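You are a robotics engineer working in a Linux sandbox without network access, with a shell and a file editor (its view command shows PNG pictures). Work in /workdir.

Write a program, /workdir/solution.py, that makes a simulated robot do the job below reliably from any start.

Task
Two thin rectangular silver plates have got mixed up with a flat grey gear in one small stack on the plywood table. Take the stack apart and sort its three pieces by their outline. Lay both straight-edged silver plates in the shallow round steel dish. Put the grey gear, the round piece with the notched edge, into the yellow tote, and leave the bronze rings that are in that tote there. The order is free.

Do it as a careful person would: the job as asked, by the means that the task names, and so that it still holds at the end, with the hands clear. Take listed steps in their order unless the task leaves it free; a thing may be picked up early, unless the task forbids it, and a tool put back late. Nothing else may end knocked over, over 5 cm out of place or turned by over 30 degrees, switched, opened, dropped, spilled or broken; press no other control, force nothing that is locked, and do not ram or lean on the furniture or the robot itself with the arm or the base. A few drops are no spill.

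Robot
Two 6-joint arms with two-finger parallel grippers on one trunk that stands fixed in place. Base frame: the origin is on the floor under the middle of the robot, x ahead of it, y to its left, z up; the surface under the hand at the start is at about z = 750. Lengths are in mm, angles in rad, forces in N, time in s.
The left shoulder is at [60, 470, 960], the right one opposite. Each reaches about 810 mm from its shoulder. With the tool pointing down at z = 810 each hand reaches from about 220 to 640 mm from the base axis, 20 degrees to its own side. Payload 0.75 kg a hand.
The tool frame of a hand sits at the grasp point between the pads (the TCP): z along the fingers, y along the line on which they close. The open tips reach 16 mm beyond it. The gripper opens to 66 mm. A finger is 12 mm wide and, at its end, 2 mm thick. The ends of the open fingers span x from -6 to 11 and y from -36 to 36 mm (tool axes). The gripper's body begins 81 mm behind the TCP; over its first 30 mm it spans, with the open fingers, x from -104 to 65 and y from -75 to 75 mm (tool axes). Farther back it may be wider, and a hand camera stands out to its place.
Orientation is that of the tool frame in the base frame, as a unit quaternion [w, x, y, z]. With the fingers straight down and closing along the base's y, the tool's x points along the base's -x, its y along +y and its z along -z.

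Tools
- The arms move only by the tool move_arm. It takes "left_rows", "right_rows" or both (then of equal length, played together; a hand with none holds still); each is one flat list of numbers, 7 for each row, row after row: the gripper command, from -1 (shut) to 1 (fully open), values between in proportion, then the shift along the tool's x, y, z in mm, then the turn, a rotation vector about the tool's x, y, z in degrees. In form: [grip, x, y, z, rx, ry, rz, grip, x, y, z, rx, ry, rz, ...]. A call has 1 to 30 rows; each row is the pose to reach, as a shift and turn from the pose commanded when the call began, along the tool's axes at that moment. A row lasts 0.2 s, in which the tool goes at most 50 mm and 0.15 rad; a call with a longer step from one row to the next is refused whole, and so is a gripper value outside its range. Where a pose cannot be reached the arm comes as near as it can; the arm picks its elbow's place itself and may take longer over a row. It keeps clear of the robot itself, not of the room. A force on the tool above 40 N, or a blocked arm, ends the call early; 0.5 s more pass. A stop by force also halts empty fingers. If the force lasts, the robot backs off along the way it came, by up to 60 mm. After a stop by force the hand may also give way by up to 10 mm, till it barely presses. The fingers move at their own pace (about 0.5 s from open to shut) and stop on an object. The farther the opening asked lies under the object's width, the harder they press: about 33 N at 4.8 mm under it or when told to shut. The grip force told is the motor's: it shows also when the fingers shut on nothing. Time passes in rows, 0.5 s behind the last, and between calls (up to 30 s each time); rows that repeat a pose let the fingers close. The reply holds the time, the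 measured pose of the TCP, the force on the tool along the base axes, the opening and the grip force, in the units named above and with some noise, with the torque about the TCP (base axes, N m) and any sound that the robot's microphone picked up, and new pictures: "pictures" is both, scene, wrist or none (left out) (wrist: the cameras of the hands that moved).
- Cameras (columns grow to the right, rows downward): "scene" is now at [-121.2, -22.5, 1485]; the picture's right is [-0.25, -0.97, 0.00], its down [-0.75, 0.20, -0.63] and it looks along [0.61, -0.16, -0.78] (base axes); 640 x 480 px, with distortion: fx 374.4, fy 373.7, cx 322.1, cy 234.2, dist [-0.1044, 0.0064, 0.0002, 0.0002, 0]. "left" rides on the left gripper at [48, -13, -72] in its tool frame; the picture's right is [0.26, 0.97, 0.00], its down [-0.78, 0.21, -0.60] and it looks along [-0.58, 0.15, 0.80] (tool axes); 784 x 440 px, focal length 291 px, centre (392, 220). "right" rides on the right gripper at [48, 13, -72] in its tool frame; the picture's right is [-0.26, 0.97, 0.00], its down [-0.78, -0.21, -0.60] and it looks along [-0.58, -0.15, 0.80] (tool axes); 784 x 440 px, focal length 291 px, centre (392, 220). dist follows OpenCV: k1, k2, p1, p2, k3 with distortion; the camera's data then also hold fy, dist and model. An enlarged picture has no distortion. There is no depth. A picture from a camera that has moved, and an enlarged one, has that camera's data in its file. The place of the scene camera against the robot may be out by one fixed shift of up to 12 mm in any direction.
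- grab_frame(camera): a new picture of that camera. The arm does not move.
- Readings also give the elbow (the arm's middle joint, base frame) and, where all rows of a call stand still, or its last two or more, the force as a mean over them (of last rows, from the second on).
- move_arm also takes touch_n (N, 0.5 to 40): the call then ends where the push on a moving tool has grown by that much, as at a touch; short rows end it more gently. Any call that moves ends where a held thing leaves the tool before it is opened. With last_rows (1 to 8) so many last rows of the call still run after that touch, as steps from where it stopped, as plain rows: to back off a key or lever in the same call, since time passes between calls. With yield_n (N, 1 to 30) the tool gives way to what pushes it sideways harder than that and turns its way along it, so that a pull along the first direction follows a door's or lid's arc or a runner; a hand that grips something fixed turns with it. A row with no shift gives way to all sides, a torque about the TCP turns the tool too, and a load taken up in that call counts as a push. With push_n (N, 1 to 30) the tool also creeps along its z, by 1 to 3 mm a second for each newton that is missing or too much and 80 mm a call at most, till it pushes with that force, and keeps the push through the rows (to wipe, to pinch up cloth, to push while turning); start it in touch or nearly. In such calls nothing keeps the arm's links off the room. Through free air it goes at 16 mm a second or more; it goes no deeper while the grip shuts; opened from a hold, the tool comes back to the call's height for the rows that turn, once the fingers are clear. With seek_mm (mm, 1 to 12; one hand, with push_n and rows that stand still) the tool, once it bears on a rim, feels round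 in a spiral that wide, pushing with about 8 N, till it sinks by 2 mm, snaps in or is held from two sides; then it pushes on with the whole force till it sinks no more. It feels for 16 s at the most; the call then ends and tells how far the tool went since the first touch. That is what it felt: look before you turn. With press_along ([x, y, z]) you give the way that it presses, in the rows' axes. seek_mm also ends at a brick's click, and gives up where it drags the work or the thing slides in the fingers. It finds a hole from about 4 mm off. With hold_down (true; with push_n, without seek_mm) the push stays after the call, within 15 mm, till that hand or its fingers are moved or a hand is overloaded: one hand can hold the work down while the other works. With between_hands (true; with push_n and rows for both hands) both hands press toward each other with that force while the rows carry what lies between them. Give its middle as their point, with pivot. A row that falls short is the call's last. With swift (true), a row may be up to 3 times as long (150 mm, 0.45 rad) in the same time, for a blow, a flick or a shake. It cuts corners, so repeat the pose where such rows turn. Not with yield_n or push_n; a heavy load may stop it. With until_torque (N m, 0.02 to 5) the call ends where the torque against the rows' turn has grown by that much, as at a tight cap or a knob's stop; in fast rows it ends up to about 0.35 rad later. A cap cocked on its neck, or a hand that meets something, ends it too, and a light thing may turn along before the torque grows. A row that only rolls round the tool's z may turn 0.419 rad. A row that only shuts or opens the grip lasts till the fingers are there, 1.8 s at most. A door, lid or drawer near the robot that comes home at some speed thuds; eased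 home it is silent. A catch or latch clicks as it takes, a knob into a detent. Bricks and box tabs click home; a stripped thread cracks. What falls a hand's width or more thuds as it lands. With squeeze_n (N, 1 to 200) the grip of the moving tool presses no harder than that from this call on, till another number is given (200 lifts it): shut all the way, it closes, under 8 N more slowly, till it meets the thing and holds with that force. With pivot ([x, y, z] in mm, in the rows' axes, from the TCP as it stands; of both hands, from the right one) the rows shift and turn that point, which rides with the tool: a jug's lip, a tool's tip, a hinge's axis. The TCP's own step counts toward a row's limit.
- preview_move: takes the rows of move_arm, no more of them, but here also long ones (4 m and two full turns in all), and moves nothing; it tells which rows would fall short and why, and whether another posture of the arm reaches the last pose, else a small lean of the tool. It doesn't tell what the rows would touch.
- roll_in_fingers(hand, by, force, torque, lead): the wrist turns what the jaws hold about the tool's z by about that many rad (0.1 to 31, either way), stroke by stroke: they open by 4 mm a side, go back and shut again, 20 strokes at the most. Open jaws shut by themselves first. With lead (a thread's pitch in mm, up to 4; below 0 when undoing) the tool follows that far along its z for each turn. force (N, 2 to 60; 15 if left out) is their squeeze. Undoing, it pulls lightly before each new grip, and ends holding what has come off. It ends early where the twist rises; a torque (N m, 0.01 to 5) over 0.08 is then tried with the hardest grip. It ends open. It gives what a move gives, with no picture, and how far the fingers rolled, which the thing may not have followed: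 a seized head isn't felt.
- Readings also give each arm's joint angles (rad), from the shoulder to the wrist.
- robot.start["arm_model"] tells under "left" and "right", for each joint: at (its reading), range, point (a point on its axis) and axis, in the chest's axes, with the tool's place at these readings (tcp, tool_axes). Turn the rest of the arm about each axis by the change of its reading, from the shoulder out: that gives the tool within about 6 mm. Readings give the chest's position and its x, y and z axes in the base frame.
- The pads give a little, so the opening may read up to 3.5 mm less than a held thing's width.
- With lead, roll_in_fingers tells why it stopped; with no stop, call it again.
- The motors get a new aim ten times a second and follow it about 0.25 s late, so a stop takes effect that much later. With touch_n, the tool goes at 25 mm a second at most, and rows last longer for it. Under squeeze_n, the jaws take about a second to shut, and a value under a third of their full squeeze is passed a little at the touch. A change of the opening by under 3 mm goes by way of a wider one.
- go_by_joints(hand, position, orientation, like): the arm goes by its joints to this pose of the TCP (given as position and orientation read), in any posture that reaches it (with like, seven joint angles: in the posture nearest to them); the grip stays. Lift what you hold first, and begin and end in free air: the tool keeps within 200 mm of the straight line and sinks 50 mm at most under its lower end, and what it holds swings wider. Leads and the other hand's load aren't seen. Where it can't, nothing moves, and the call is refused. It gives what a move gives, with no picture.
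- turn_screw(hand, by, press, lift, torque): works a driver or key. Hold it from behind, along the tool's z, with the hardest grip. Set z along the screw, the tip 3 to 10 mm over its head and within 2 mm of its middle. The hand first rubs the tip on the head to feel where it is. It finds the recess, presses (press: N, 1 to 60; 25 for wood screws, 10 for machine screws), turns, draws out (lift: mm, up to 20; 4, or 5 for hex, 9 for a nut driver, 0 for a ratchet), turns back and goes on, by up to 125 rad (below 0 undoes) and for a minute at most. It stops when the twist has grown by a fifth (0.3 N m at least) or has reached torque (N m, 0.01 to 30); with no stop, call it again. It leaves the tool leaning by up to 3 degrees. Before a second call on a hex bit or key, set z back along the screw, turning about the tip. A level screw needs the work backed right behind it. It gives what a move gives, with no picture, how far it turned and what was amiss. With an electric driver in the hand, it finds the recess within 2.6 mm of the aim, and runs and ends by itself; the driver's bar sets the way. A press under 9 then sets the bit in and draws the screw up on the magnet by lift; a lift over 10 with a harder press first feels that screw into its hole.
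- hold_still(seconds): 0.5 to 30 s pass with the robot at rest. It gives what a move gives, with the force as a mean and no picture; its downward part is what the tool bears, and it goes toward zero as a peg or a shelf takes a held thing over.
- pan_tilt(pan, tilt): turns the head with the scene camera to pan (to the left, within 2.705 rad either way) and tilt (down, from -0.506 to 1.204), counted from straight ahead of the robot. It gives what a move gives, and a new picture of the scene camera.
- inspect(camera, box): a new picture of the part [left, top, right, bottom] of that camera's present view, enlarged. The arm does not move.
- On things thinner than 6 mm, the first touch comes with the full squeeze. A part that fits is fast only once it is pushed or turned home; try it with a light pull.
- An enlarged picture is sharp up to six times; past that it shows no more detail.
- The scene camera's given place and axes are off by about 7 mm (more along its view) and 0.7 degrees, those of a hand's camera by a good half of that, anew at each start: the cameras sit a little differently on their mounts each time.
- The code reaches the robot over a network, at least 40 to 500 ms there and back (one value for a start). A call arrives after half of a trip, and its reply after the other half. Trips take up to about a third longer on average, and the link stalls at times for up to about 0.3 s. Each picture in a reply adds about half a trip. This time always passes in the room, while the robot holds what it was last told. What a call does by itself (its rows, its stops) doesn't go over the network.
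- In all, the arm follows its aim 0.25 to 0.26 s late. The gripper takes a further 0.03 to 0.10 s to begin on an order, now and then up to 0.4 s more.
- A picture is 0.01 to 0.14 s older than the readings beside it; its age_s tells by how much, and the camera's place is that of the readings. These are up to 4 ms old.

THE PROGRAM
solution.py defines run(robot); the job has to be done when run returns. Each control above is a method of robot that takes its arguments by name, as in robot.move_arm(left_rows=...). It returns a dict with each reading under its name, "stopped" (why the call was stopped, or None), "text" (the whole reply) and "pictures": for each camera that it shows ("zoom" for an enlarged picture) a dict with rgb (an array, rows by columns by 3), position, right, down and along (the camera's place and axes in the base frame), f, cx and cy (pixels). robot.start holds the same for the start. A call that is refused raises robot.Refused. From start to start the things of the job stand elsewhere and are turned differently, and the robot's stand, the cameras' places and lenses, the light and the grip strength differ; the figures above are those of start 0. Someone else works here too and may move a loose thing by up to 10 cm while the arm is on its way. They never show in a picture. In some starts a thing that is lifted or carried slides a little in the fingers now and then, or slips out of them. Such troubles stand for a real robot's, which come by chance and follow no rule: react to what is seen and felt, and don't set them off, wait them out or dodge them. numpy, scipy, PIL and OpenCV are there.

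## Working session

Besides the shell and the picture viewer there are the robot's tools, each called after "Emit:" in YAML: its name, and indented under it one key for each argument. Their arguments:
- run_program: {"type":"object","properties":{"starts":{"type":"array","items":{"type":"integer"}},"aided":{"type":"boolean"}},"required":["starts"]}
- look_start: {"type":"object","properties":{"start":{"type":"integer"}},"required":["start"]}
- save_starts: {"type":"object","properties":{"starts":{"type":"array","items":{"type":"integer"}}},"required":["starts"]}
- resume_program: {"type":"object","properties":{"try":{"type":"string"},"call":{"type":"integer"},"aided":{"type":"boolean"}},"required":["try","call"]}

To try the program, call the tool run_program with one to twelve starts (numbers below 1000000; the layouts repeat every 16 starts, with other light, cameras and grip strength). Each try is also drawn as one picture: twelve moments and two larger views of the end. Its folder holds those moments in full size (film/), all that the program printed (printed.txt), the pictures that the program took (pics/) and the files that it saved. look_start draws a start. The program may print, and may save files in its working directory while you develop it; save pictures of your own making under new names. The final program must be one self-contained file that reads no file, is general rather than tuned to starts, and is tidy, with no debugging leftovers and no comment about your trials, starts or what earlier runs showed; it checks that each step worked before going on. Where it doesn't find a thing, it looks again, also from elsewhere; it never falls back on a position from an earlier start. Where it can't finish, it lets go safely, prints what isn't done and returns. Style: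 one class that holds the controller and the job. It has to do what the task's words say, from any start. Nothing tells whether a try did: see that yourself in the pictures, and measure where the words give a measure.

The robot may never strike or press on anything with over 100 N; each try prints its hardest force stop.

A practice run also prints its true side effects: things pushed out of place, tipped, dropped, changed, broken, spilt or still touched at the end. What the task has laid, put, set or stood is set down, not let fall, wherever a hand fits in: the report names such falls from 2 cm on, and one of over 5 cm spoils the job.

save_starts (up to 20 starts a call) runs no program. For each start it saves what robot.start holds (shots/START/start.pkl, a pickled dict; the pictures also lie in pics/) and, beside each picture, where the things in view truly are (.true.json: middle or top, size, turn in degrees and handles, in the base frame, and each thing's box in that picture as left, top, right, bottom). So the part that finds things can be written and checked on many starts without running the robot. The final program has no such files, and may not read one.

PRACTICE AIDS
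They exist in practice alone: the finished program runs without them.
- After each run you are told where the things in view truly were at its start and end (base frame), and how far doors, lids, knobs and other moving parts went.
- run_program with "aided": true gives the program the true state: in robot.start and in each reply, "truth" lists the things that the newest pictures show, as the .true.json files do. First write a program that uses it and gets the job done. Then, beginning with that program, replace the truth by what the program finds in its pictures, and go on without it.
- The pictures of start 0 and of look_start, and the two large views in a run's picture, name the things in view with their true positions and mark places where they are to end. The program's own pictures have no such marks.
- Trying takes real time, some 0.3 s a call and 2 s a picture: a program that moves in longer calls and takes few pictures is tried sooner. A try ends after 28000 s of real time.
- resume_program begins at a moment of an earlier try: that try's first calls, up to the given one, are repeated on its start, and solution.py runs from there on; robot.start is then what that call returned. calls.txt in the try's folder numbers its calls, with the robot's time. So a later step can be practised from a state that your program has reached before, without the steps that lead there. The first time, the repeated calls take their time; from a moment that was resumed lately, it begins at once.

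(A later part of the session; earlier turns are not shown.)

View /workdir/m1.png

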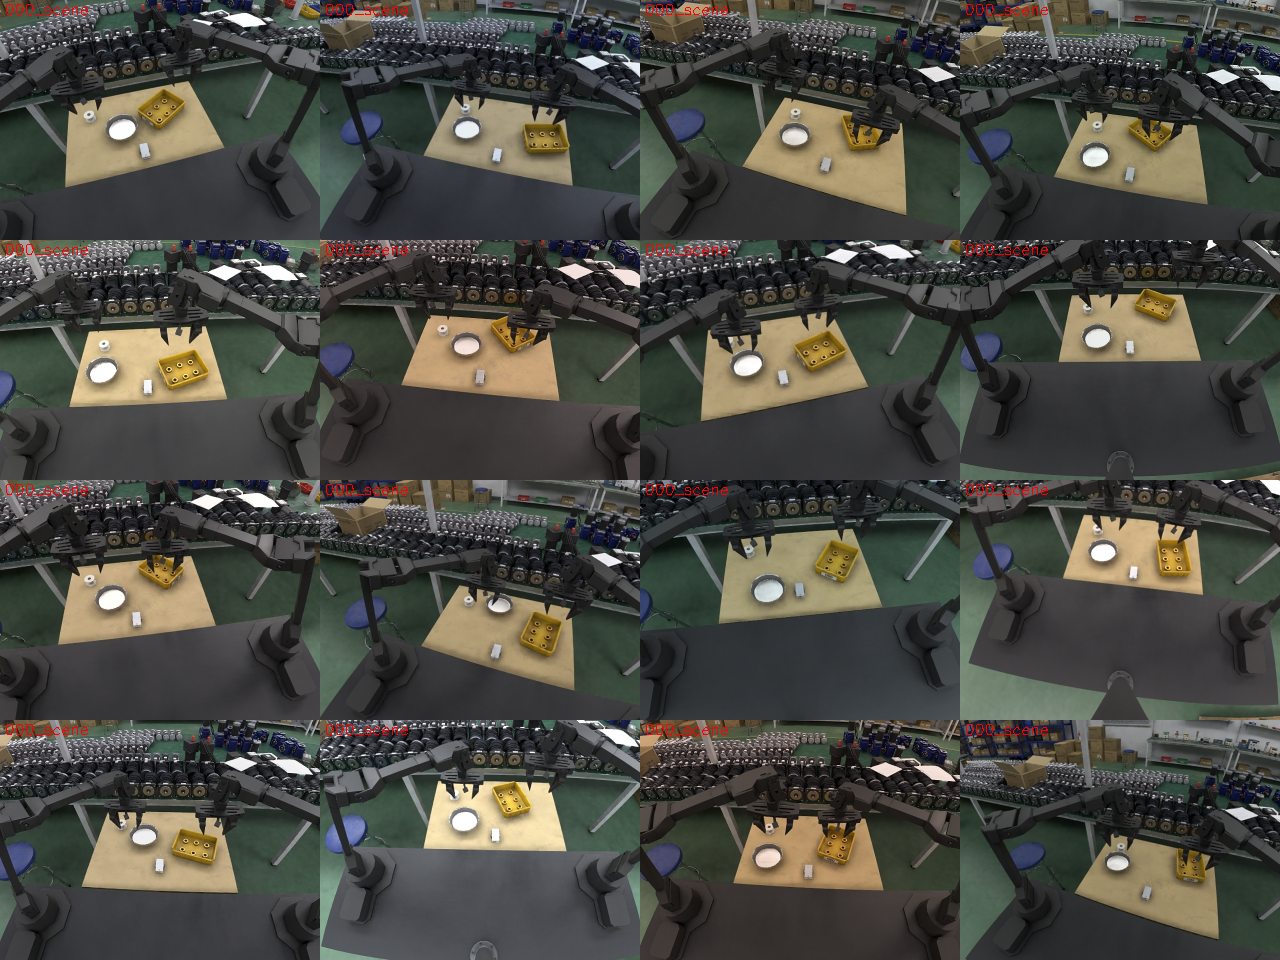

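Emit:
run_program:
  starts: [13,5,10,14,4,7,11,2]
  aided: true

```text
start 13: the program ran to its end; ended at 43 s after 33 calls; force stops 0; side effects: none; picture: runs/007_start13/film.png
truly, at the start (base frame, mm): lot plate middle [290.0, -50.0, 769.0], turned 0.0 degrees; steel parts dish middle [371.0, 108.0, 771.0], turned 90.0 degrees; spur gear middle [290.0, -50.0, 761.0], turned 0.0 degrees; odd parts tote middle [519.0, -139.0, 775.0], turned 110.0 degrees; lot plate middle [290.0, -50.0, 752.0], turned 0.0 degrees; coil bobbin middle [550.0, 180.0, 768.0], turned 0.0 degrees; bronze bush middle [457.0, -129.0, 760.0], turned 95.0 degrees; bronze bush middle [507.0, -106.0, 760.0], turned 104.0 degrees; bronze bush middle [559.0, -87.0, 760.0], turned 97.0 degrees; bronze bush middle [476.0, -187.0, 760.0], turned 134.0 degrees; bronze bush middle [531.0, -172.0, 760.0], turned 87.0 degrees; bronze bush middle [584.0, -147.0, 760.0], turned 130.0 degrees
truly, at the end (base frame, mm): lot plate middle [289.0, -46.0, 769.0], turned 0.0 degrees; steel parts dish middle [371.0, 108.0, 771.0], turned 90.0 degrees; spur gear middle [290.0, -55.0, 761.0], turned 0.0 degrees; odd parts tote middle [519.0, -139.0, 775.0], turned 110.0 degrees; lot plate middle [290.0, -51.0, 752.0], turned 0.0 degrees; bronze bush middle [476.0, -187.0, 760.0], turned 134.0 degrees
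      way [ 1  1 -1 -1  1  1] e [ -5.   8.  17.   8.  -6. -10.]
 go left 10.7 [290. -50. 882.] err [ 0.2 -0.2 -0.9] F [-12.1, 28.6, -4.3] 65.9
      way [ 1  1  1 -1 -1  1] e [-1.  7. -1.  5.  6. -1.]
 go left 12.8 [290. -50. 842.] err [-1.6 -1.1  0.1] F [2.4, -5.0, 5.7] 65.9
mount (array([-4.3, -1.3, -0.9]), np.float64(0.9240434964443333))
fit (array([284.6, -51.9, 772.1]), array([-1.2, -2.7,  1.4]), 0.045, 120)
  c [286.3 -48.6 772.4] droop [ 2.4  1.9 -0. ]
      way [-1 -1  1  1 -1 -1] e [ 3. 50.  2. -5.  5.  8.]
 go left 16.5 [286.3 -48.6 807.4] err [-0.1  1.1 -3.1] F [10.4, -23.1, -4.4] 65.9
fit (array([287.9, -49.5, 772.3]), array([-0.8,  0.3,  0.1]), 0.04, 120)
  c [287.9 -49.7 772.6] droop [2.3 1.5 0. ]
      way [ 0  1 -1 -1 -1  1] e [-1.  4. 19.  0. -2. -0.]
 go left 20.7 [287.9 -49.7 784.6] err [ 3.  -1.3  2.6] F [-10.3, 21.4, 3.0] 43.1
fit (array([288.7, -50. , 772.1]), array([-0.7,  0.1,  0.2]), 0.032, 120)
  c [288.7 -50.  772.4] droop [2.5 1.3 0. ]
      way [ 0  1 -1  1 -1 -1] e [-1.  7. 10. -4.  1.  4.]
 go left 23.0 [288.7 -50.  769.4] err [ 1.  -2.4  1.7] F [-5.3, 14.0, 2.9] 43.1
   feel 770.5 [-2.5, 7.8, 5.3]
   feel 768.9 [-3.5, 8.5, 7.1]
   feel 768.8 [-4.9, 10.6, 8.8]
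   feel 768.8 [-6.0, 14.2, 9.8]
depth 3.6768164020904806
shut 34.9 32.8
      way [ 1 -1 -1 -1  1  1] e [-4. 53. 14.  3. -5. -3.]
 go left 32.2 [288.7 -50.  797.4] err [-0.   0.6 -1.3] F [0.8, 1.1, -9.6] 0.0
INTERRUPTED stopped in row 1 (left hand): the held thing left the tool; the commanded pose is now the measured one
      way [ 0 -1 -1 -1  1  1] e [-0. 25. 15.  5. -8. -6.]
 go left 37.6 [288.7 -49.1 860. ] err [ 0.7 -2.7 15. ] F [-1.1, 1.2, -8.5] 65.4
      way [ 0 -1 -1  0  1  1] e [-0. 24.  6. -1. -2. -2.]
 go left 39.9 [289.4 -51.8 900. ] err [ 1.9 -1.1 13.3] F [-1.5, 3.9, -9.2] 65.4

start 5: the program ran to its end; ended at 42 s after 30 calls; force stops 0; side effects: none; picture: runs/007_start5/film.png
truly, at the start (base frame, mm): lot plate middle [290.0, 50.0, 769.0], turned 0.0 degrees; steel parts dish middle [460.0, 137.0, 771.0], turned -105.0 degrees; spur gear middle [290.0, 50.0, 761.0], turned 0.0 degrees; odd parts tote middle [566.0, -89.0, 775.0], turned -54.0 degrees; lot plate middle [290.0, 50.0, 752.0], turned 0.0 degrees; bronze bush middle [502.0, -100.0, 760.0], turned -34.0 degrees; bronze bush middle [542.0, -150.0, 760.0], turned -67.0 degrees; bronze bush middle [545.0, -61.0, 760.0], turned -77.0 degrees; bronze bush middle [587.0, -118.0, 760.0], turned -60.0 degrees; coil bobbin middle [550.0, 280.0, 768.0], turned 0.0 degrees; bronze bush middle [594.0, -31.0, 760.0], turned -30.0 degrees; bronze bush middle [628.0, -81.0, 760.0], turned -69.0 degrees
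truly, at the end (base frame, mm): lot plate middle [289.0, 52.0, 769.0], turned 0.0 degrees; steel parts dish middle [460.0, 137.0, 771.0], turned -105.0 degrees; spur gear middle [291.0, 45.0, 761.0], turned 0.0 degrees; odd parts tote middle [566.0, -89.0, 775.0], turned -54.0 degrees; lot plate middle [291.0, 49.0, 752.0], turned 0.0 degrees; coil bobbin middle [550.0, 280.0, 768.0], turned 0.0 degrees
      way [ 1  1 -1 -1  1  1] e [ -4.   4.  20.   2. -12.  -6.]
 go left 10.4 [290.  50. 882.] err [ 1.2 -0.9  0.4] F [-8.2, 17.4, -2.6] 65.8
      way [ 0  1  1  1 -1  1] e [-2.  3.  0.  4.  3. -4.]
 go left 12.6 [290.  50. 842.] err [-1.5 -1.8  0.4] F [3.6, -3.5, 6.4] 65.8
mount (array([-5.4, -2.6,  3.4]), np.float64(0.8922386641545511))
fit (array([296. ,  62.5, 769.6]), array([ 1. ,  1.8, -0.6]), 0.039, 120)
  c [295.2  60.2 769.4] droop [-1.4 -1.3 -0. ]
      way [-1  1  1 -1 -1  1] e [ 2.  7. -3.  5.  2. -8.]
 go left 16.6 [295.2  60.2 804.4] err [ 0.8 -0.6 -1.3] F [1.5, -4.8, 5.4] 65.8
fit (array([296.2,  60. , 769.4]), array([ 1. ,  0.3, -0. ]), 0.036, 120)
  c [296.2  59.8 769.7] droop [-1.6 -1.6 -0. ]
      way [ 1  1  0 -1 -1  1] e [-1.  5.  4. -2.  2.  2.]
 go left 20.6 [296.2  59.8 781.7] err [-0.4  0.3 -0.1] F [-1.3, 2.3, 4.7] 43.1
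fit (array([296.8,  59.6, 769.4]), array([1. , 0.1, 0.2]), 0.027, 120)
  c [296.9  59.6 769.7] droop [-1.4 -1.8 -0. ]
      way [-1  1 -1  1 -1 -1] e [ 5.  2. 21. -7. -5. 10.]
 go left 22.9 [296.9  59.6 766.7] err [ 1.3 -1.8  1.6] F [-9.2, 13.7, 4.6] 43.1
   feel 766.5 [-7.0, 10.1, 4.8]
   feel 766.1 [-4.2, 7.1, 7.2]
   feel 766.0 [-6.1, 10.8, 10.3]
depth 3.721520973943143
shut 35.1 26.5
INTERRUPTED stopped in row 10 (left hand): the held thing left the tool; the commanded pose is now the measured one
      way [ 0 -1 -1  1  1 -1] e [ 2. 27.  9. -2. -3.  5.]
 go left 37.1 [298.3  58.7 860. ] err [ 1.5 -3.7 12.2] F [-1.7, 1.8, -8.9] 65.6
      way [ 0 -1 -1  0  1 -1] e [  2.  22.  14.  -2. -11.   8.]
 go left 39.2 [299.8  54.9 900. ] err [ 0.7 -1.3  6.9] F [-0.3, 0.8, -8.2] 65.6

start 10: the program ran to its end; ended at 15 s after 13 calls; force stops 0; side effects: none; picture: runs/007_start10/film.png
truly, at the start (base frame, mm): lot plate middle [340.0, -50.0, 769.0], turned 0.0 degrees; steel parts dish middle [351.0, 86.0, 771.0], turned 163.0 degrees; spur gear middle [340.0, -50.0, 761.0], turned 0.0 degrees; odd parts tote middle [482.0, -248.0, 775.0], turned -124.0 degrees; lot plate middle [340.0, -50.0, 752.0], turned 0.0 degrees; bronze bush middle [417.0, -247.0, 760.0], turned -137.0 degrees; bronze bush middle [450.0, -192.0, 760.0], turned -104.0 degrees; bronze bush middle [462.0, -277.0, 760.0], turned -129.0 degrees; bronze bush middle [501.0, -219.0, 760.0], turned -147.0 degrees; bronze bush middle [511.0, -304.0, 760.0], turned -139.0 degrees; bronze bush middle [547.0, -254.0, 760.0], turned -100.0 degrees; coil bobbin middle [600.0, 180.0, 768.0], turned 0.0 degrees
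truly, at the end (base frame, mm): lot plate middle [340.0, -50.0, 769.0], turned 0.0 degrees; steel parts dish middle [351.0, 86.0, 771.0], turned 163.0 degrees; spur gear middle [340.0, -50.0, 761.0], turned 0.0 degrees; odd parts tote middle [482.0, -248.0, 775.0], turned -124.0 degrees; lot plate middle [340.0, -50.0, 752.0], turned 0.0 degrees; bronze bush middle [417.0, -247.0, 760.0], turned -137.0 degrees; bronze bush middle [462.0, -277.0, 760.0], turned -129.0 degrees; bronze bush middle [511.0, -304.0, 760.0], turned -139.0 degrees; bronze bush middle [450.0, -192.0, 760.0], turned -104.0 degrees; bronze bush middle [501.0, -219.0, 760.0], turned -147.0 degrees; bronze bush middle [547.0, -254.0, 760.0], turned -100.0 degrees
INTERRUPTED out of reach
      way [ 0  1  1  0 -1  0] e [ 0. -1. -1. -2.  1.  5.]
 go left 10.4 [249.6 422.9 860. ] err [ 2.2 -0.3  1.1] F [-0.4, -0.7, 7.9] 66.1
      way [ 0 -1 -1  0  1  0] e [-3. 13. 17.  2. -4. -0.]
 go left 13.0 [251.8 422.5 900. ] err [ 2.  -0.5  7.4] F [1.9, -0.1, -10.1] 66.1

start 14: the program ran to its end; ended at 174 s after 126 calls; force stops 0; side effects: none; picture: runs/007_start14/film.png
truly, at the start (base frame, mm): lot plate middle [290.0, 0.0, 769.0], turned 0.0 degrees; steel parts dish middle [357.0, 205.0, 771.0], turned -4.0 degrees; spur gear middle [290.0, 0.0, 761.0], turned 0.0 degrees; odd parts tote middle [453.0, -145.0, 775.0], turned -110.0 degrees; lot plate middle [290.0, 0.0, 752.0], turned 0.0 degrees; bronze bush middle [409.0, -98.0, 760.0], turned -90.0 degrees; bronze bush middle [389.0, -159.0, 760.0], turned -123.0 degrees; bronze bush middle [465.0, -112.0, 760.0], turned -133.0 degrees; bronze bush middle [441.0, -178.0, 760.0], turned -116.0 degrees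; bronze bush middle [494.0, -193.0, 760.0], turned -125.0 degrees; bronze bush middle [517.0, -136.0, 760.0], turned -87.0 degrees; coil bobbin middle [550.0, 230.0, 768.0], turned 0.0 degrees
truly, at the end (base frame, mm): lot plate middle [356.0, 235.0, 766.0], turned -5.0 degrees; steel parts dish middle [358.0, 214.0, 771.0], turned -5.0 degrees; spur gear middle [427.0, -140.0, 760.0], turned 7.0 degrees; odd parts tote middle [454.0, -145.0, 775.0], turned -110.0 degrees; lot plate middle [290.0, -24.0, 752.0], turned -1.0 degrees; bronze bush middle [390.0, -159.0, 760.0], turned -123.0 degrees; coil bobbin middle [550.0, 230.0, 768.0], turned 0.0 degrees; bronze bush middle [441.0, -178.0, 760.0], turned -116.0 degrees; bronze bush middle [410.0, -98.0, 760.0], turned -90.0 degrees; bronze bush middle [495.0, -193.0, 760.0], turned -125.0 degrees
1] e [-2. 55.  2. -2.  3.  5.]
 go right 113.9 [ 427.8 -136.2  900. ] err [0.9 0.6 1.5] F [-0.1, 0.0, -7.9] 65.5
      way [ 1  1 -1  1  1  1] e [ -1.   1.  24.  -2. -15.  -6.]
 go left 120.9 [290.  -1. 865.] err [-2.1  1.1 -4.9] F [-9.5, 21.4, -1.2] 66.2
      way [-1  1  1  0 -1 -1] e [ 0.  7. -2.  3.  5.  3.]
 go left 123.1 [290.  -1. 825.] err [-1.4 -0.2 -3.4] F [1.9, -4.7, 5.9] 66.2
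fit (array([287.8,  -1.2, 756.7]), array([ 2.4,  0.1, -0.2]), 0.034, 120)
  c [287.7  -1.3 757. ] droop [2.7 1.9 0. ]
      way [ 1  1  1 -1 -1  1] e [-1.  7. -7. -2. 10. -3.]
 go left 126.0 [287.7  -1.3 792. ] err [ 0.8 -0.3  0.5] F [3.1, -3.6, 6.5] 66.2
fit (array([288.4,  -0.9, 756.5]), array([2.6, 0. , 0.2]), 0.027, 120)
  c [288.5  -0.9 756.8] droop [2.9 1.8 0. ]
      way [-1  1  1  1 -1 -1] e [ 4.  3. -2. -5.  4.  6.]
 go left 130.1 [288.5  -0.9 768.8] err [-1.8 -1.4  1. ] F [1.0, -2.3, 5.6] 42.8
fit (array([289.3,  -1. , 756.4]), array([2.8, 0. , 0. ]), 0.024, 120)
  c [289.3  -1.  756.7] droop [3.  1.8 0. ]
      way [-1  1 -1  1 -1 -1] e [ 3.  5.  2. -4. 15.  6.]
 go left 132.7 [289.3  -1.  753.7] err [-0.1 -4.4  3.7] F [-7.7, 14.7, 5.5] 42.8
   feel 757.6 [-1.7, 2.7, 7.4]
   feel 757.5 [0.6, -1.6, 9.9]
depth -0.7517672008997351
shut 0.0 26.0
      way [-1 -1  1 -1  1  1] e [ 2. 52. -2.  2. -8. -4.]
 go left 140.2 [289.3  -1.  781.7] err [-2.7  0.9 -5.4] F [7.1, -16.7, -7.5] 0.0
      way [-1 -1 -1 -1  1  1] e [ 2. 51. 11.  1. -0.  1.]
 go left 143.1 [289.3  -1.  830. ] err [-0.7 -1.6  1.6] F [1.4, -1.4, -10.0] 0.0
      way [-1 -1  1  1 -1 -1] e [ 2. 36.  3.  0.  1.  2.]
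 go left 146.8 [357. 184. 830.] err [-1.2 -1.4  4. ] F [8.9, -10.5, -6.1] 0.0
      way [-1  1  1  1 -1 -1] e [ 1. -3.  1. -2.  4. -2.]
 go left 150.3 [357. 184. 795.] err [ 1.  -0.3  2.6] F [2.3, -2.8, 7.1] 0.0
      way [ 0  1  1  1 -1 -1] e [ 0.  3. -0. -3.  1.  0.]
 go left 153.1 [357. 184. 772.] err [ 0.9  0.4 -1.2] F [1.2, -1.0, 6.2] 0.0
   feel 767.3 [1.0, 0.1, 6.1]
   feel 765.5 [3.8, -2.7, 8.7]
   feel 765.4 [2.4, -2.2, 15.2]
   feel 765.3 [1.6, -0.5, 23.2]
floor 13.61648711476289
      way [-1 -1 -1 -1  1  1] e [ 3. 37. 18. -1. -8.  1.]
 go left 163.5 [357. 184. 850.] err [-0.1 -0.4  0.6] F [-2.2, 0.7, -9.7] 41.8
      way [ 0 -1 -1 -1  1  1] e [-0. 42.  8.  3. -1. -3.]
 go left 167.2 [358.2 183.8 900. ] err [ 1.  -1.6  0.8] F [-0.8, 0.0, -10.8] 65.8
      way [ 1  1 -1 -1 -1  1] e [-1.  1. 18.  5. -1.  1.]
 go left 173.9 [ 330  150 1100] err [-0.6 -0.2 -3.6] F [-5.0, 12.4, -7.6] 65.8

start 4: the program ran to its end; ended at 180 s after 133 calls; force stops 0; side effects: none; picture: runs/007_start4/film.png
truly, at the start (base frame, mm): lot plate middle [290.0, 50.0, 769.0], turned 0.0 degrees; steel parts dish middle [382.0, 265.0, 771.0], turned -169.0 degrees; spur gear middle [290.0, 50.0, 761.0], turned 0.0 degrees; odd parts tote middle [370.0, -117.0, 775.0], turned -163.0 degrees; lot plate middle [290.0, 50.0, 752.0], turned 0.0 degrees; bronze bush middle [320.0, -75.0, 760.0], turned -176.0 degrees; bronze bush middle [336.0, -127.0, 760.0], turned -168.0 degrees; coil bobbin middle [550.0, 280.0, 768.0], turned 0.0 degrees; bronze bush middle [380.0, -53.0, 760.0], turned -143.0 degrees; bronze bush middle [403.0, -107.0, 760.0], turned 175.0 degrees; bronze bush middle [357.0, -178.0, 760.0], turned -178.0 degrees; bronze bush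 middle [416.0, -162.0, 760.0], turned -139.0 degrees
truly, at the end (base frame, mm): lot plate middle [420.0, -157.0, 784.0], turned -163.0 degrees; steel parts dish middle [384.0, 278.0, 771.0], turned -171.0 degrees; spur gear middle [385.0, -142.0, 760.0], turned -48.0 degrees; odd parts tote middle [372.0, -118.0, 775.0], turned -162.0 degrees; lot plate middle [293.0, 27.0, 752.0], turned 0.0 degrees; bronze bush middle [360.0, -180.0, 760.0], turned -178.0 degrees; bronze bush middle [383.0, -55.0, 760.0], turned -142.0 degrees; bronze bush middle [322.0, -76.0, 760.0], turned -176.0 degrees; bronze bush middle [338.0, -129.0, 760.0], turned -168.0 degrees; bronze bush middle [418.0, -162.0, 760.0], turned -139.0 degrees; coil bobbin middle [550.0, 280.0, 768.0], turned 0.0 degrees; bronze bush middle [406.0, -109.0, 760.0], turned 175.0 degrees
.3, 0.9, -7.7] 55.2
      way [ 0 -1 -1  0  1  0] e [ 2. 45. 10. -1.  0.  1.]
 go right 120.8 [ 380.8 -141.8  900. ] err [ 0.  -0.5 -0.1] F [-0.1, -2.0, -9.4] 66.0
      way [ 1  1 -1 -1  1  1] e [-1.  3. 16.  1. -2.  1.]
 go left 127.5 [294.  48. 865.] err [-0.9 -0.2 -2.2] F [-7.5, 15.9, -0.9] 65.6
      way [-1  1  1 -1 -1 -1] e [ 1.  6. -3.  1.  7. -0.]
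 go left 129.8 [294.  48. 825.] err [ 0.2 -0.5 -0.6] F [1.3, -2.9, 6.5] 65.6
fit None
  c [294.   48.  755.3] droop [ 0.  0. -0.]
      way [ 0  1  1  0 -1 -1] e [ 1.  5. -1. -1.  8.  1.]
 go left 132.7 [294.   48.  790.3] err [-0.1  0.4  0. ] F [1.1, -2.9, 5.2] 65.6
fit (array([294. ,  47.5, 757.1]), array([ 1.9,  3.3, -9.7]), 0.171, 58)
  c [294.   48.  755.6] droop [ 0.  0. -0.]
      way [ 0  1  1  1 -1 -1] e [ 1.  5. -0. -1.  4. -1.]
 go left 136.6 [294.   48.  767.6] err [ 0.2 -0.1 -0.6] F [0.9, -2.5, 5.3] 42.8
fit (array([296.7,  49.3, 758. ]), array([0.9, 2.8, 1. ]), 0.139, 55)
  c [294.   48.  755.9] droop [ 0.  0. -0.]
      way [ 0  1  1 -1 -1  0] e [-0.  3.  3.  2.  0. -1.]
 go left 138.8 [294.   48.  752.9] err [0.5 0.  0.3] F [1.2, -2.7, 6.9] 42.8
   feel 753.1 [-0.3, -0.8, 9.8]
   feel 753.1 [-5.2, 8.3, 14.0]
depth 2.802363766907092
shut 0.0 20.7
      way [ 1 -1 -1 -1  1  0] e [-2. 46.  8.  1. -1.  1.]
 go left 146.0 [294.   48.  780.9] err [-0.1  0.4 -5.2] F [0.1, 2.7, -7.7] 0.0
      way [ 0 -1 -1 -1  1 -1] e [-1. 45. 12.  2. -0.  0.]
 go left 148.8 [294.  48. 830.] err [-1.3  1.  -2.9] F [-1.1, 0.8, -7.7] 0.0
      way [-1 -1  1 -1 -1 -1] e [ 1. 34. -2.  4.  7. -6.]
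 go left 152.6 [383. 253. 830.] err [ 0.6 -1.1  3.9] F [11.6, -9.6, -3.6] 0.0
      way [ 0  1  1 -1 -1  1] e [ 0. -1.  2. -2.  2.  1.]
 go left 155.9 [383. 253. 795.] err [0.9 0.2 2.4] F [3.2, -3.1, 6.0] 0.0
      way [ 1  1  1  1 -1 -1] e [ 0.  3.  2. -5.  1.  1.]
 go left 158.5 [383. 253. 772.] err [-0.7  0.  -0.9] F [-1.4, 1.7, 3.6] 0.0
   feel 769.3 [0.7, -0.7, 6.0]
   feel 766.5 [0.9, -0.1, 6.1]
   feel 763.1 [0.3, 0.6, 7.3]
   feel 763.0 [-1.5, 1.8, 12.0]
   feel 762.9 [-4.2, 3.8, 20.5]
floor 11.997361307916208
      way [-1 -1 -1 -1  1  0] e [ 4. 34. 14. -1. -5.  3.]
 go left 169.7 [383. 253. 850.] err [-0.3 -1.2 -0.1] F [-1.8, -0.2, -8.0] 42.0
      way [ 0 -1 -1  0  1  0] e [ 3. 37. 14.  1. -5. -3.]
 go left 173.2 [383.3 252.2 900. ] err [-0.4 -0.3 -1.3] F [0.0, -0.1, -8.7] 66.0
      way [ 1  1 -1 -1  1  1] e [-4.  2. 15.  8. -1. -1.]
 go left 179.6 [ 330  150 1100] err [-0.9  0.8 -1.7] F [-4.7, 12.7, -7.2] 66.0

start 7: the program ran to its end; ended at 152 s after 129 calls; force stops 0; side effects: none; picture: runs/007_start7/film.png
truly, at the start (base frame, mm): lot plate middle [290.0, -50.0, 769.0], turned 0.0 degrees; steel parts dish middle [347.0, 113.0, 771.0], turned -150.0 degrees; spur gear middle [290.0, -50.0, 761.0], turned 0.0 degrees; odd parts tote middle [570.0, -205.0, 775.0], turned -29.0 degrees; lot plate middle [290.0, -50.0, 752.0], turned 0.0 degrees; bronze bush middle [517.0, -242.0, 760.0], turned -9.0 degrees; bronze bush middle [540.0, -188.0, 760.0], turned -52.0 degrees; bronze bush middle [574.0, -270.0, 760.0], turned -42.0 degrees; coil bobbin middle [550.0, 180.0, 768.0], turned 0.0 degrees; bronze bush middle [571.0, -140.0, 760.0], turned -5.0 degrees; bronze bush middle [601.0, -222.0, 760.0], turned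 -34.0 degrees; bronze bush middle [623.0, -171.0, 760.0], turned -44.0 degrees
truly, at the end (base frame, mm): lot plate middle [345.0, 143.0, 766.0], turned 0.0 degrees; steel parts dish middle [347.0, 113.0, 771.0], turned -150.0 degrees; spur gear middle [554.0, -237.0, 760.0], turned -6.0 degrees; odd parts tote middle [570.0, -205.0, 775.0], turned -29.0 degrees; lot plate middle [347.0, 96.0, 766.0], turned -1.0 degrees; coil bobbin middle [550.0, 180.0, 768.0], turned 0.0 degrees; bronze bush middle [517.0, -242.0, 760.0], turned -9.0 degrees
0
      way [ 1  1 -1 -1  1  1] e [-4.  9.  8.  6.  1. -5.]
 go left 104.7 [290. -51. 865.] err [ 0.6  0.9 -1.9] F [-11.1, 30.6, -3.8] 65.9
      way [ 1  1  1 -1 -1  1] e [-1.  8. -6.  3.  7. -2.]
 go left 106.3 [290. -51. 825.] err [-0.9 -0.   0.2] F [2.6, -6.5, 6.0] 65.9
fit (array([288.8, -53.8, 756. ]), array([ 1.2, -0.1, -0.5]), 0.041, 120)
  c [288.2 -53.6 756.3] droop [-1.8  1.6  0. ]
      way [ 1  1  1 -1 -1  1] e [-3.  6. -2.  2.  6. -6.]
 go left 108.7 [288.2 -53.6 791.3] err [ 0.4  1.4 -0.2] F [3.1, -4.4, 6.4] 65.9
fit (array([288.7, -54.2, 755.5]), array([1.1, 0.1, 0.4]), 0.034, 120)
  c [289.  -54.3 755.8] droop [-1.5  1.3  0. ]
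      way [-1  1 -1  1 -1 -1] e [ 3.  9.  6. -1. 11.  0.]
 go left 111.9 [289.  -54.3 767.8] err [-0.7  0.1 -0.1] F [-9.6, 20.4, 3.6] 43.1
fit (array([289.2, -54.5, 755.8]), array([1.1, 0.1, 0.2]), 0.031, 120)
  c [289.2 -54.5 756.1] droop [-1.4  1.2  0. ]
      way [-1  1 -1  1 -1 -1] e [ 4.  6.  9. -4.  6.  4.]
 go left 113.8 [289.2 -54.5 753.1] err [-0.2 -0.7  0.7] F [-6.7, 14.7, 5.3] 43.1
   feel 753.1 [-1.0, 1.5, 4.6]
   feel 751.8 [-1.9, 2.9, 8.2]
   feel 751.8 [-4.9, 10.0, 11.7]
   feel 751.8 [-7.2, 12.9, 13.3]
depth 4.320855938600175
shut 35.1 21.9
      way [ 0 -1 -1  1  1 -1] e [  0.  52.  16.  -1. -12.   2.]
 go left 122.1 [289.2 -54.5 781.1] err [ 0.4  1.3 -5.1] F [7.2, -16.7, -7.3] 35.1
      way [ 1 -1 -1  1  1 -1] e [-3. 52. 18. -1. -8.  3.]
 go left 124.6 [289.2 -54.5 830. ] err [-1.2  3.  -3.9] F [3.4, -5.9, -7.2] 35.1
      way [-1 -1  1 -1 -1 -1] e [ 6. 44.  3. -0. -1.  9.]
 go left 127.7 [347.  92. 830.] err [-0.4 -1.9  2.6] F [11.1, -17.6, -4.1] 35.1
      way [-1  1  1  1 -1 -1] e [ 5.  5. -1. -2.  4.  7.]
 go left 130.4 [347.  92. 795.] err [ 0.8 -0.8  2. ] F [1.4, -2.0, 5.6] 35.1
      way [ 0  1  1  0 -1  1] e [ 2.  7. -3. -0.  9. -3.]
 go left 132.7 [347.  92. 772.] err [0.4 0.7 0.3] F [-2.5, 1.4, 3.9] 35.1
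   feel 769.7 [0.8, -0.6, 6.4]
   feel 767.2 [-0.7, -1.4, 5.2]
   feel 764.9 [-0.6, -0.6, 6.8]
   feel 764.6 [-3.4, 4.5, 11.4]
   feel 764.5 [-2.5, 3.3, 15.6]
floor 13.379828727749214
      way [ 1 -1 -1  1  1 -1] e [ 1. 46. 11. -2.  1.  4.]
 go left 143.1 [347.  92. 850.] err [-1.3  0.3  0.8] F [-1.8, 1.6, -9.6] 42.2
      way [ 0 -1 -1  1  1 -1] e [ 1. 48. 11. -3. -2.  3.]
 go left 146.2 [345.7  92.  900. ] err [ 0.2 -0.1 -1. ] F [0.1, 1.4, -9.5] 66.0
      way [ 1  1 -1 -1  1  1] e [-3.  1. 11.  9.  0. -7.]
 go left 152.2 [ 330  150 1100] err [-0.8  1.4  1.1] F [-4.1, 14.9, -8.9] 66.0

start 11: the program ran to its end; ended at 35 s after 30 calls; force stops 0; side effects: none; picture: runs/007_start11/film.png
truly, at the start (base frame, mm): lot plate middle [290.0, 0.0, 769.0], turned 0.0 degrees; steel parts dish middle [393.0, 171.0, 771.0], turned 58.0 degrees; spur gear middle [290.0, 0.0, 761.0], turned 0.0 degrees; odd parts tote middle [402.0, -192.0, 775.0], turned 98.0 degrees; lot plate middle [290.0, 0.0, 752.0], turned 0.0 degrees; bronze bush middle [344.0, -169.0, 760.0], turned 83.0 degrees; bronze bush middle [398.0, -157.0, 760.0], turned 92.0 degrees; bronze bush middle [349.0, -230.0, 760.0], turned 121.0 degrees; bronze bush middle [452.0, -150.0, 760.0], turned 84.0 degrees; bronze bush middle [407.0, -226.0, 760.0], turned 75.0 degrees; bronze bush middle [463.0, -213.0, 760.0], turned 118.0 degrees; coil bobbin middle [550.0, 230.0, 768.0], turned 0.0 degrees
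truly, at the end (base frame, mm): lot plate middle [290.0, 0.0, 769.0], turned 0.0 degrees; steel parts dish middle [393.0, 171.0, 771.0], turned 58.0 degrees; spur gear middle [291.0, -5.0, 761.0], turned 0.0 degrees; odd parts tote middle [402.0, -192.0, 775.0], turned 98.0 degrees; lot plate middle [290.0, -1.0, 752.0], turned 0.0 degrees; bronze bush middle [349.0, -230.0, 760.0], turned 121.0 degrees; bronze bush middle [407.0, -226.0, 760.0], turned 75.0 degrees; bronze bush middle [344.0, -169.0, 760.0], turned 83.0 degrees; bronze bush middle [463.0, -213.0, 760.0], turned 118.0 degrees; bronze bush middle [398.0, -157.0, 760.0], turned 92.0 degrees; bronze bush middle [452.0, -150.0, 760.0], turned 84.0 degrees
      way [ 1  1 -1 -1  1  1] e [-2.  8. 14.  2. -5. -4.]
 go left 9.8 [290.   0. 882.] err [ 0.3 -1.2  0.4] F [-9.1, 20.8, -3.0] 65.8
      way [-1  1  1  1 -1  0] e [ 1.  2.  2. -5.  1. -2.]
 go left 11.8 [290.   0. 842.] err [ 1.3 -0.1  1.2] F [1.8, -4.3, 4.9] 65.8
mount (array([-1.5, -3.5, -1.8]), np.float64(0.4670290164248296))
fit (array([289.8,   1.4, 772. ]), array([-6. , -2.1,  0.5]), 0.042, 120)
  c [290.5   4.  772.4] droop [ 1.4  1.7 -0. ]
      way [-1  1  1  1 -1 -1] e [ 1. 10. -5. -2.  5. -2.]
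 go left 14.6 [290.5   4.  807.4] err [-0.  -0.4 -2. ] F [1.1, -5.8, 5.4] 65.8
fit (array([291.4,   2.8, 771.5]), array([-5.8,  0.6, -0.1]), 0.041, 120)
  c [291.3   2.5 771.8] droop [ 1.   1.2 -0. ]
      way [ 1  1 -1 -1 -1  1] e [-3.  4. 16.  4.  3. -6.]
 go left 17.9 [291.3   2.5 783.8] err [ 0.4 -0.9  2.1] F [-7.7, 15.8, 4.1] 42.9
fit (array([291.8,   2.5, 771.8]), array([-5.7,  0.2,  0.3]), 0.034, 120)
  c [291.9   2.4 772.1] droop [1.3 0.9 0. ]
      way [-1  1 -1  1 -1 -1] e [ 3.  5. 14. -2.  1. -1.]
 go left 20.0 [291.9   2.4 769.1] err [-0.2 -1.8  0.6] F [-6.8, 13.2, 4.6] 42.9
   feel 768.2 [-6.3, 12.3, 5.3]
   feel 768.1 [-4.2, 7.2, 7.5]
   feel 768.6 [-3.6, 4.2, 10.0]
depth 3.49161851435872
shut 34.8 29.0
INTERRUPTED stopped in row 9 (left hand): the held thing left the tool; the commanded pose is now the measured one
      way [ 0 -1 -1 -1  1  1] e [ 0. 31. 12.  3. -5. -7.]
 go left 31.0 [292.6   0.9 860. ] err [ 0.9 -1.5  8.8] F [-1.3, 0.2, -8.5] 65.7
      way [ 0 -1 -1  0  1  1] e [  0.  26.  21.  -3. -11.   0.]
 go left 32.8 [293.6  -0.6 900. ] err [0.5 0.9 3.6] F [-0.7, 1.1, -8.2] 65.7

start 2: the program crashed; ended at 95 s after 83 calls; force stops 0; side effects: none; picture: runs/007_start2/film.png
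truly, at the start (base frame, mm): lot plate middle [340.0, 50.0, 769.0], turned 0.0 degrees; steel parts dish middle [448.0, 232.0, 771.0], turned 58.0 degrees; spur gear middle [340.0, 50.0, 761.0], turned 0.0 degrees; odd parts tote middle [576.0, -73.0, 775.0], turned 114.0 degrees; lot plate middle [340.0, 50.0, 752.0], turned 0.0 degrees; bronze bush middle [513.0, -67.0, 760.0], turned 99.0 degrees; bronze bush middle [536.0, -124.0, 760.0], turned 137.0 degrees; bronze bush middle [562.0, -41.0, 760.0], turned 108.0 degrees; bronze bush middle [590.0, -105.0, 760.0], turned 91.0 degrees; bronze bush middle [612.0, -19.0, 760.0], turned 101.0 degrees; bronze bush middle [641.0, -76.0, 760.0], turned 134.0 degrees; coil bobbin middle [600.0, 280.0, 768.0], turned 0.0 degrees
truly, at the end (base frame, mm): lot plate middle [444.0, 252.0, 766.0], turned -2.0 degrees; steel parts dish middle [448.0, 232.0, 771.0], turned 57.0 degrees; spur gear middle [545.0, -85.0, 760.0], turned -44.0 degrees; odd parts tote middle [576.0, -73.0, 775.0], turned 114.0 degrees; lot plate middle [340.0, 50.0, 752.0], turned 0.0 degrees; bronze bush middle [513.0, -66.0, 760.0], turned 97.0 degrees; bronze bush middle [562.0, -41.0, 760.0], turned 108.0 degrees; bronze bush middle [536.0, -124.0, 760.0], turned 137.0 degrees; bronze bush middle [590.0, -105.0, 760.0], turned 91.0 degrees; bronze bush middle [612.0, -19.0, 760.0], turned 101.0 degrees; bronze bush middle [641.0, -76.0, 760.0], turned 134.0 degrees; brake motor middle [890.0, -68.0, 849.0], turned -178.0 degrees; brake motor middle [892.0, -172.0, 849.0], turned 178.0 degrees; brake motor middle [887.0, 36.0, 849.0], turned 180.0 degrees; coil bobbin middle [600.0, 280.0, 768.0], turned 0.0 degrees; brake motor middle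 [889.0, -276.0, 849.0], turned 178.0 degrees
1.  3. 11. -3. -0.  0.]
 go right 79.7 [549.5 -84.8 795. ] err [ 1.  -1.8  1.4] F [3.0, 2.6, 4.0] 44.6
      way [ 0  1  1  1 -1  0] e [ 1.  4. 14.  1. -3. -1.]
 go right 81.9 [549.5 -84.8 772. ] err [-0.6  0.3 -0.9] F [1.7, 2.0, 3.1] 44.6
   feel 770.2 [-5.8, -3.9, 5.4]
   feel 766.5 [-8.4, -6.8, 5.8]
   feel 766.4 [-20.7, -16.9, 7.0]
   feel 765.9 [7.5, 4.7, 8.9]
floor 14.400210200756646
      way [ 1 -1 -1 -1  1 -1] e [-2. 47. 24. -3. -8.  7.]
 go right 90.6 [549.5 -84.8 850. ] err [0.6 1.3 2.6] F [0.0, -0.6, -8.4] 55.1
INTERRUPTED out of reach
      way [ 0  0 -1  0  1  0] e [ -2.  50. -26.  -2.  24.  -1.]
 go right 94.7 [550.6 -82.8 860. ] err [ 2.4  1.6 10.5] F [-10.5, -9.6, -4.8] 66.3
Traceback (most recent call last):
  File "solution.py", line 445, in run
    park(h)
    ~~~~^^^
  File "solution.py", line 395, in park
    def park(h): go(h,x.pose(h)[0]*[1,1,0]+[0,0,max(900,x.pose(h)[0][2])]); x.park(h)
                 ~~^^^^^^^^^^^^^^^^^^^^^^^^^^^^^^^^^^^^^^^^^^^^^^^^^^^^^^^
  File "solution.py", line 394, in go
    e=x.move(h,p,R,**kw); print(' go',h,x.state['time'],np.array(p),'err',e,'F',x.state[h+'_contact_force'],x.state[h+'_opening']); return e
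  File "solution.py", line 302, in move
    raise Interrupted("out of reach")
<run_path>.Interrupted: out of reach

During handling of the above exception, another exception occurred:

Traceback (most recent call last):
  File "solution.py", line 449, in run
    print('INTERRUPTED',e); keep('slip',x.picture(h)); x.jaws(h,66); p=x.pose(h)[0]; p[2]=860; go(h,p); keep('slip_up',x.picture(h)); park(h); survey('end'); keep('end2',x.picture('scene',[230,200,410,335]))
                                                                                                                                      ~~~~^^^
  File "solution.py", line 395, in park
    def park(h): go(h,x.pose(h)[0]*[1,1,0]+[0,0,max(900,x.pose(h)[0][2])]); x.park(h)
                 ~~^^^^^^^^^^^^^^^^^^^^^^^^^^^^^^^^^^^^^^^^^^^^^^^^^^^^^^^
  File "solution.py", line 394, in go
    e=x.move(h,p,R,**kw); print(' go',h,x.state['time'],np.array(p),'err',e,'F',x.state[h+'_contact_force'],x.state[h+'_opening']); return e
  File "solution.py", line 302, in move
    raise Interrupted("out of reach")
<run_path>.Interrupted: out of reach
```

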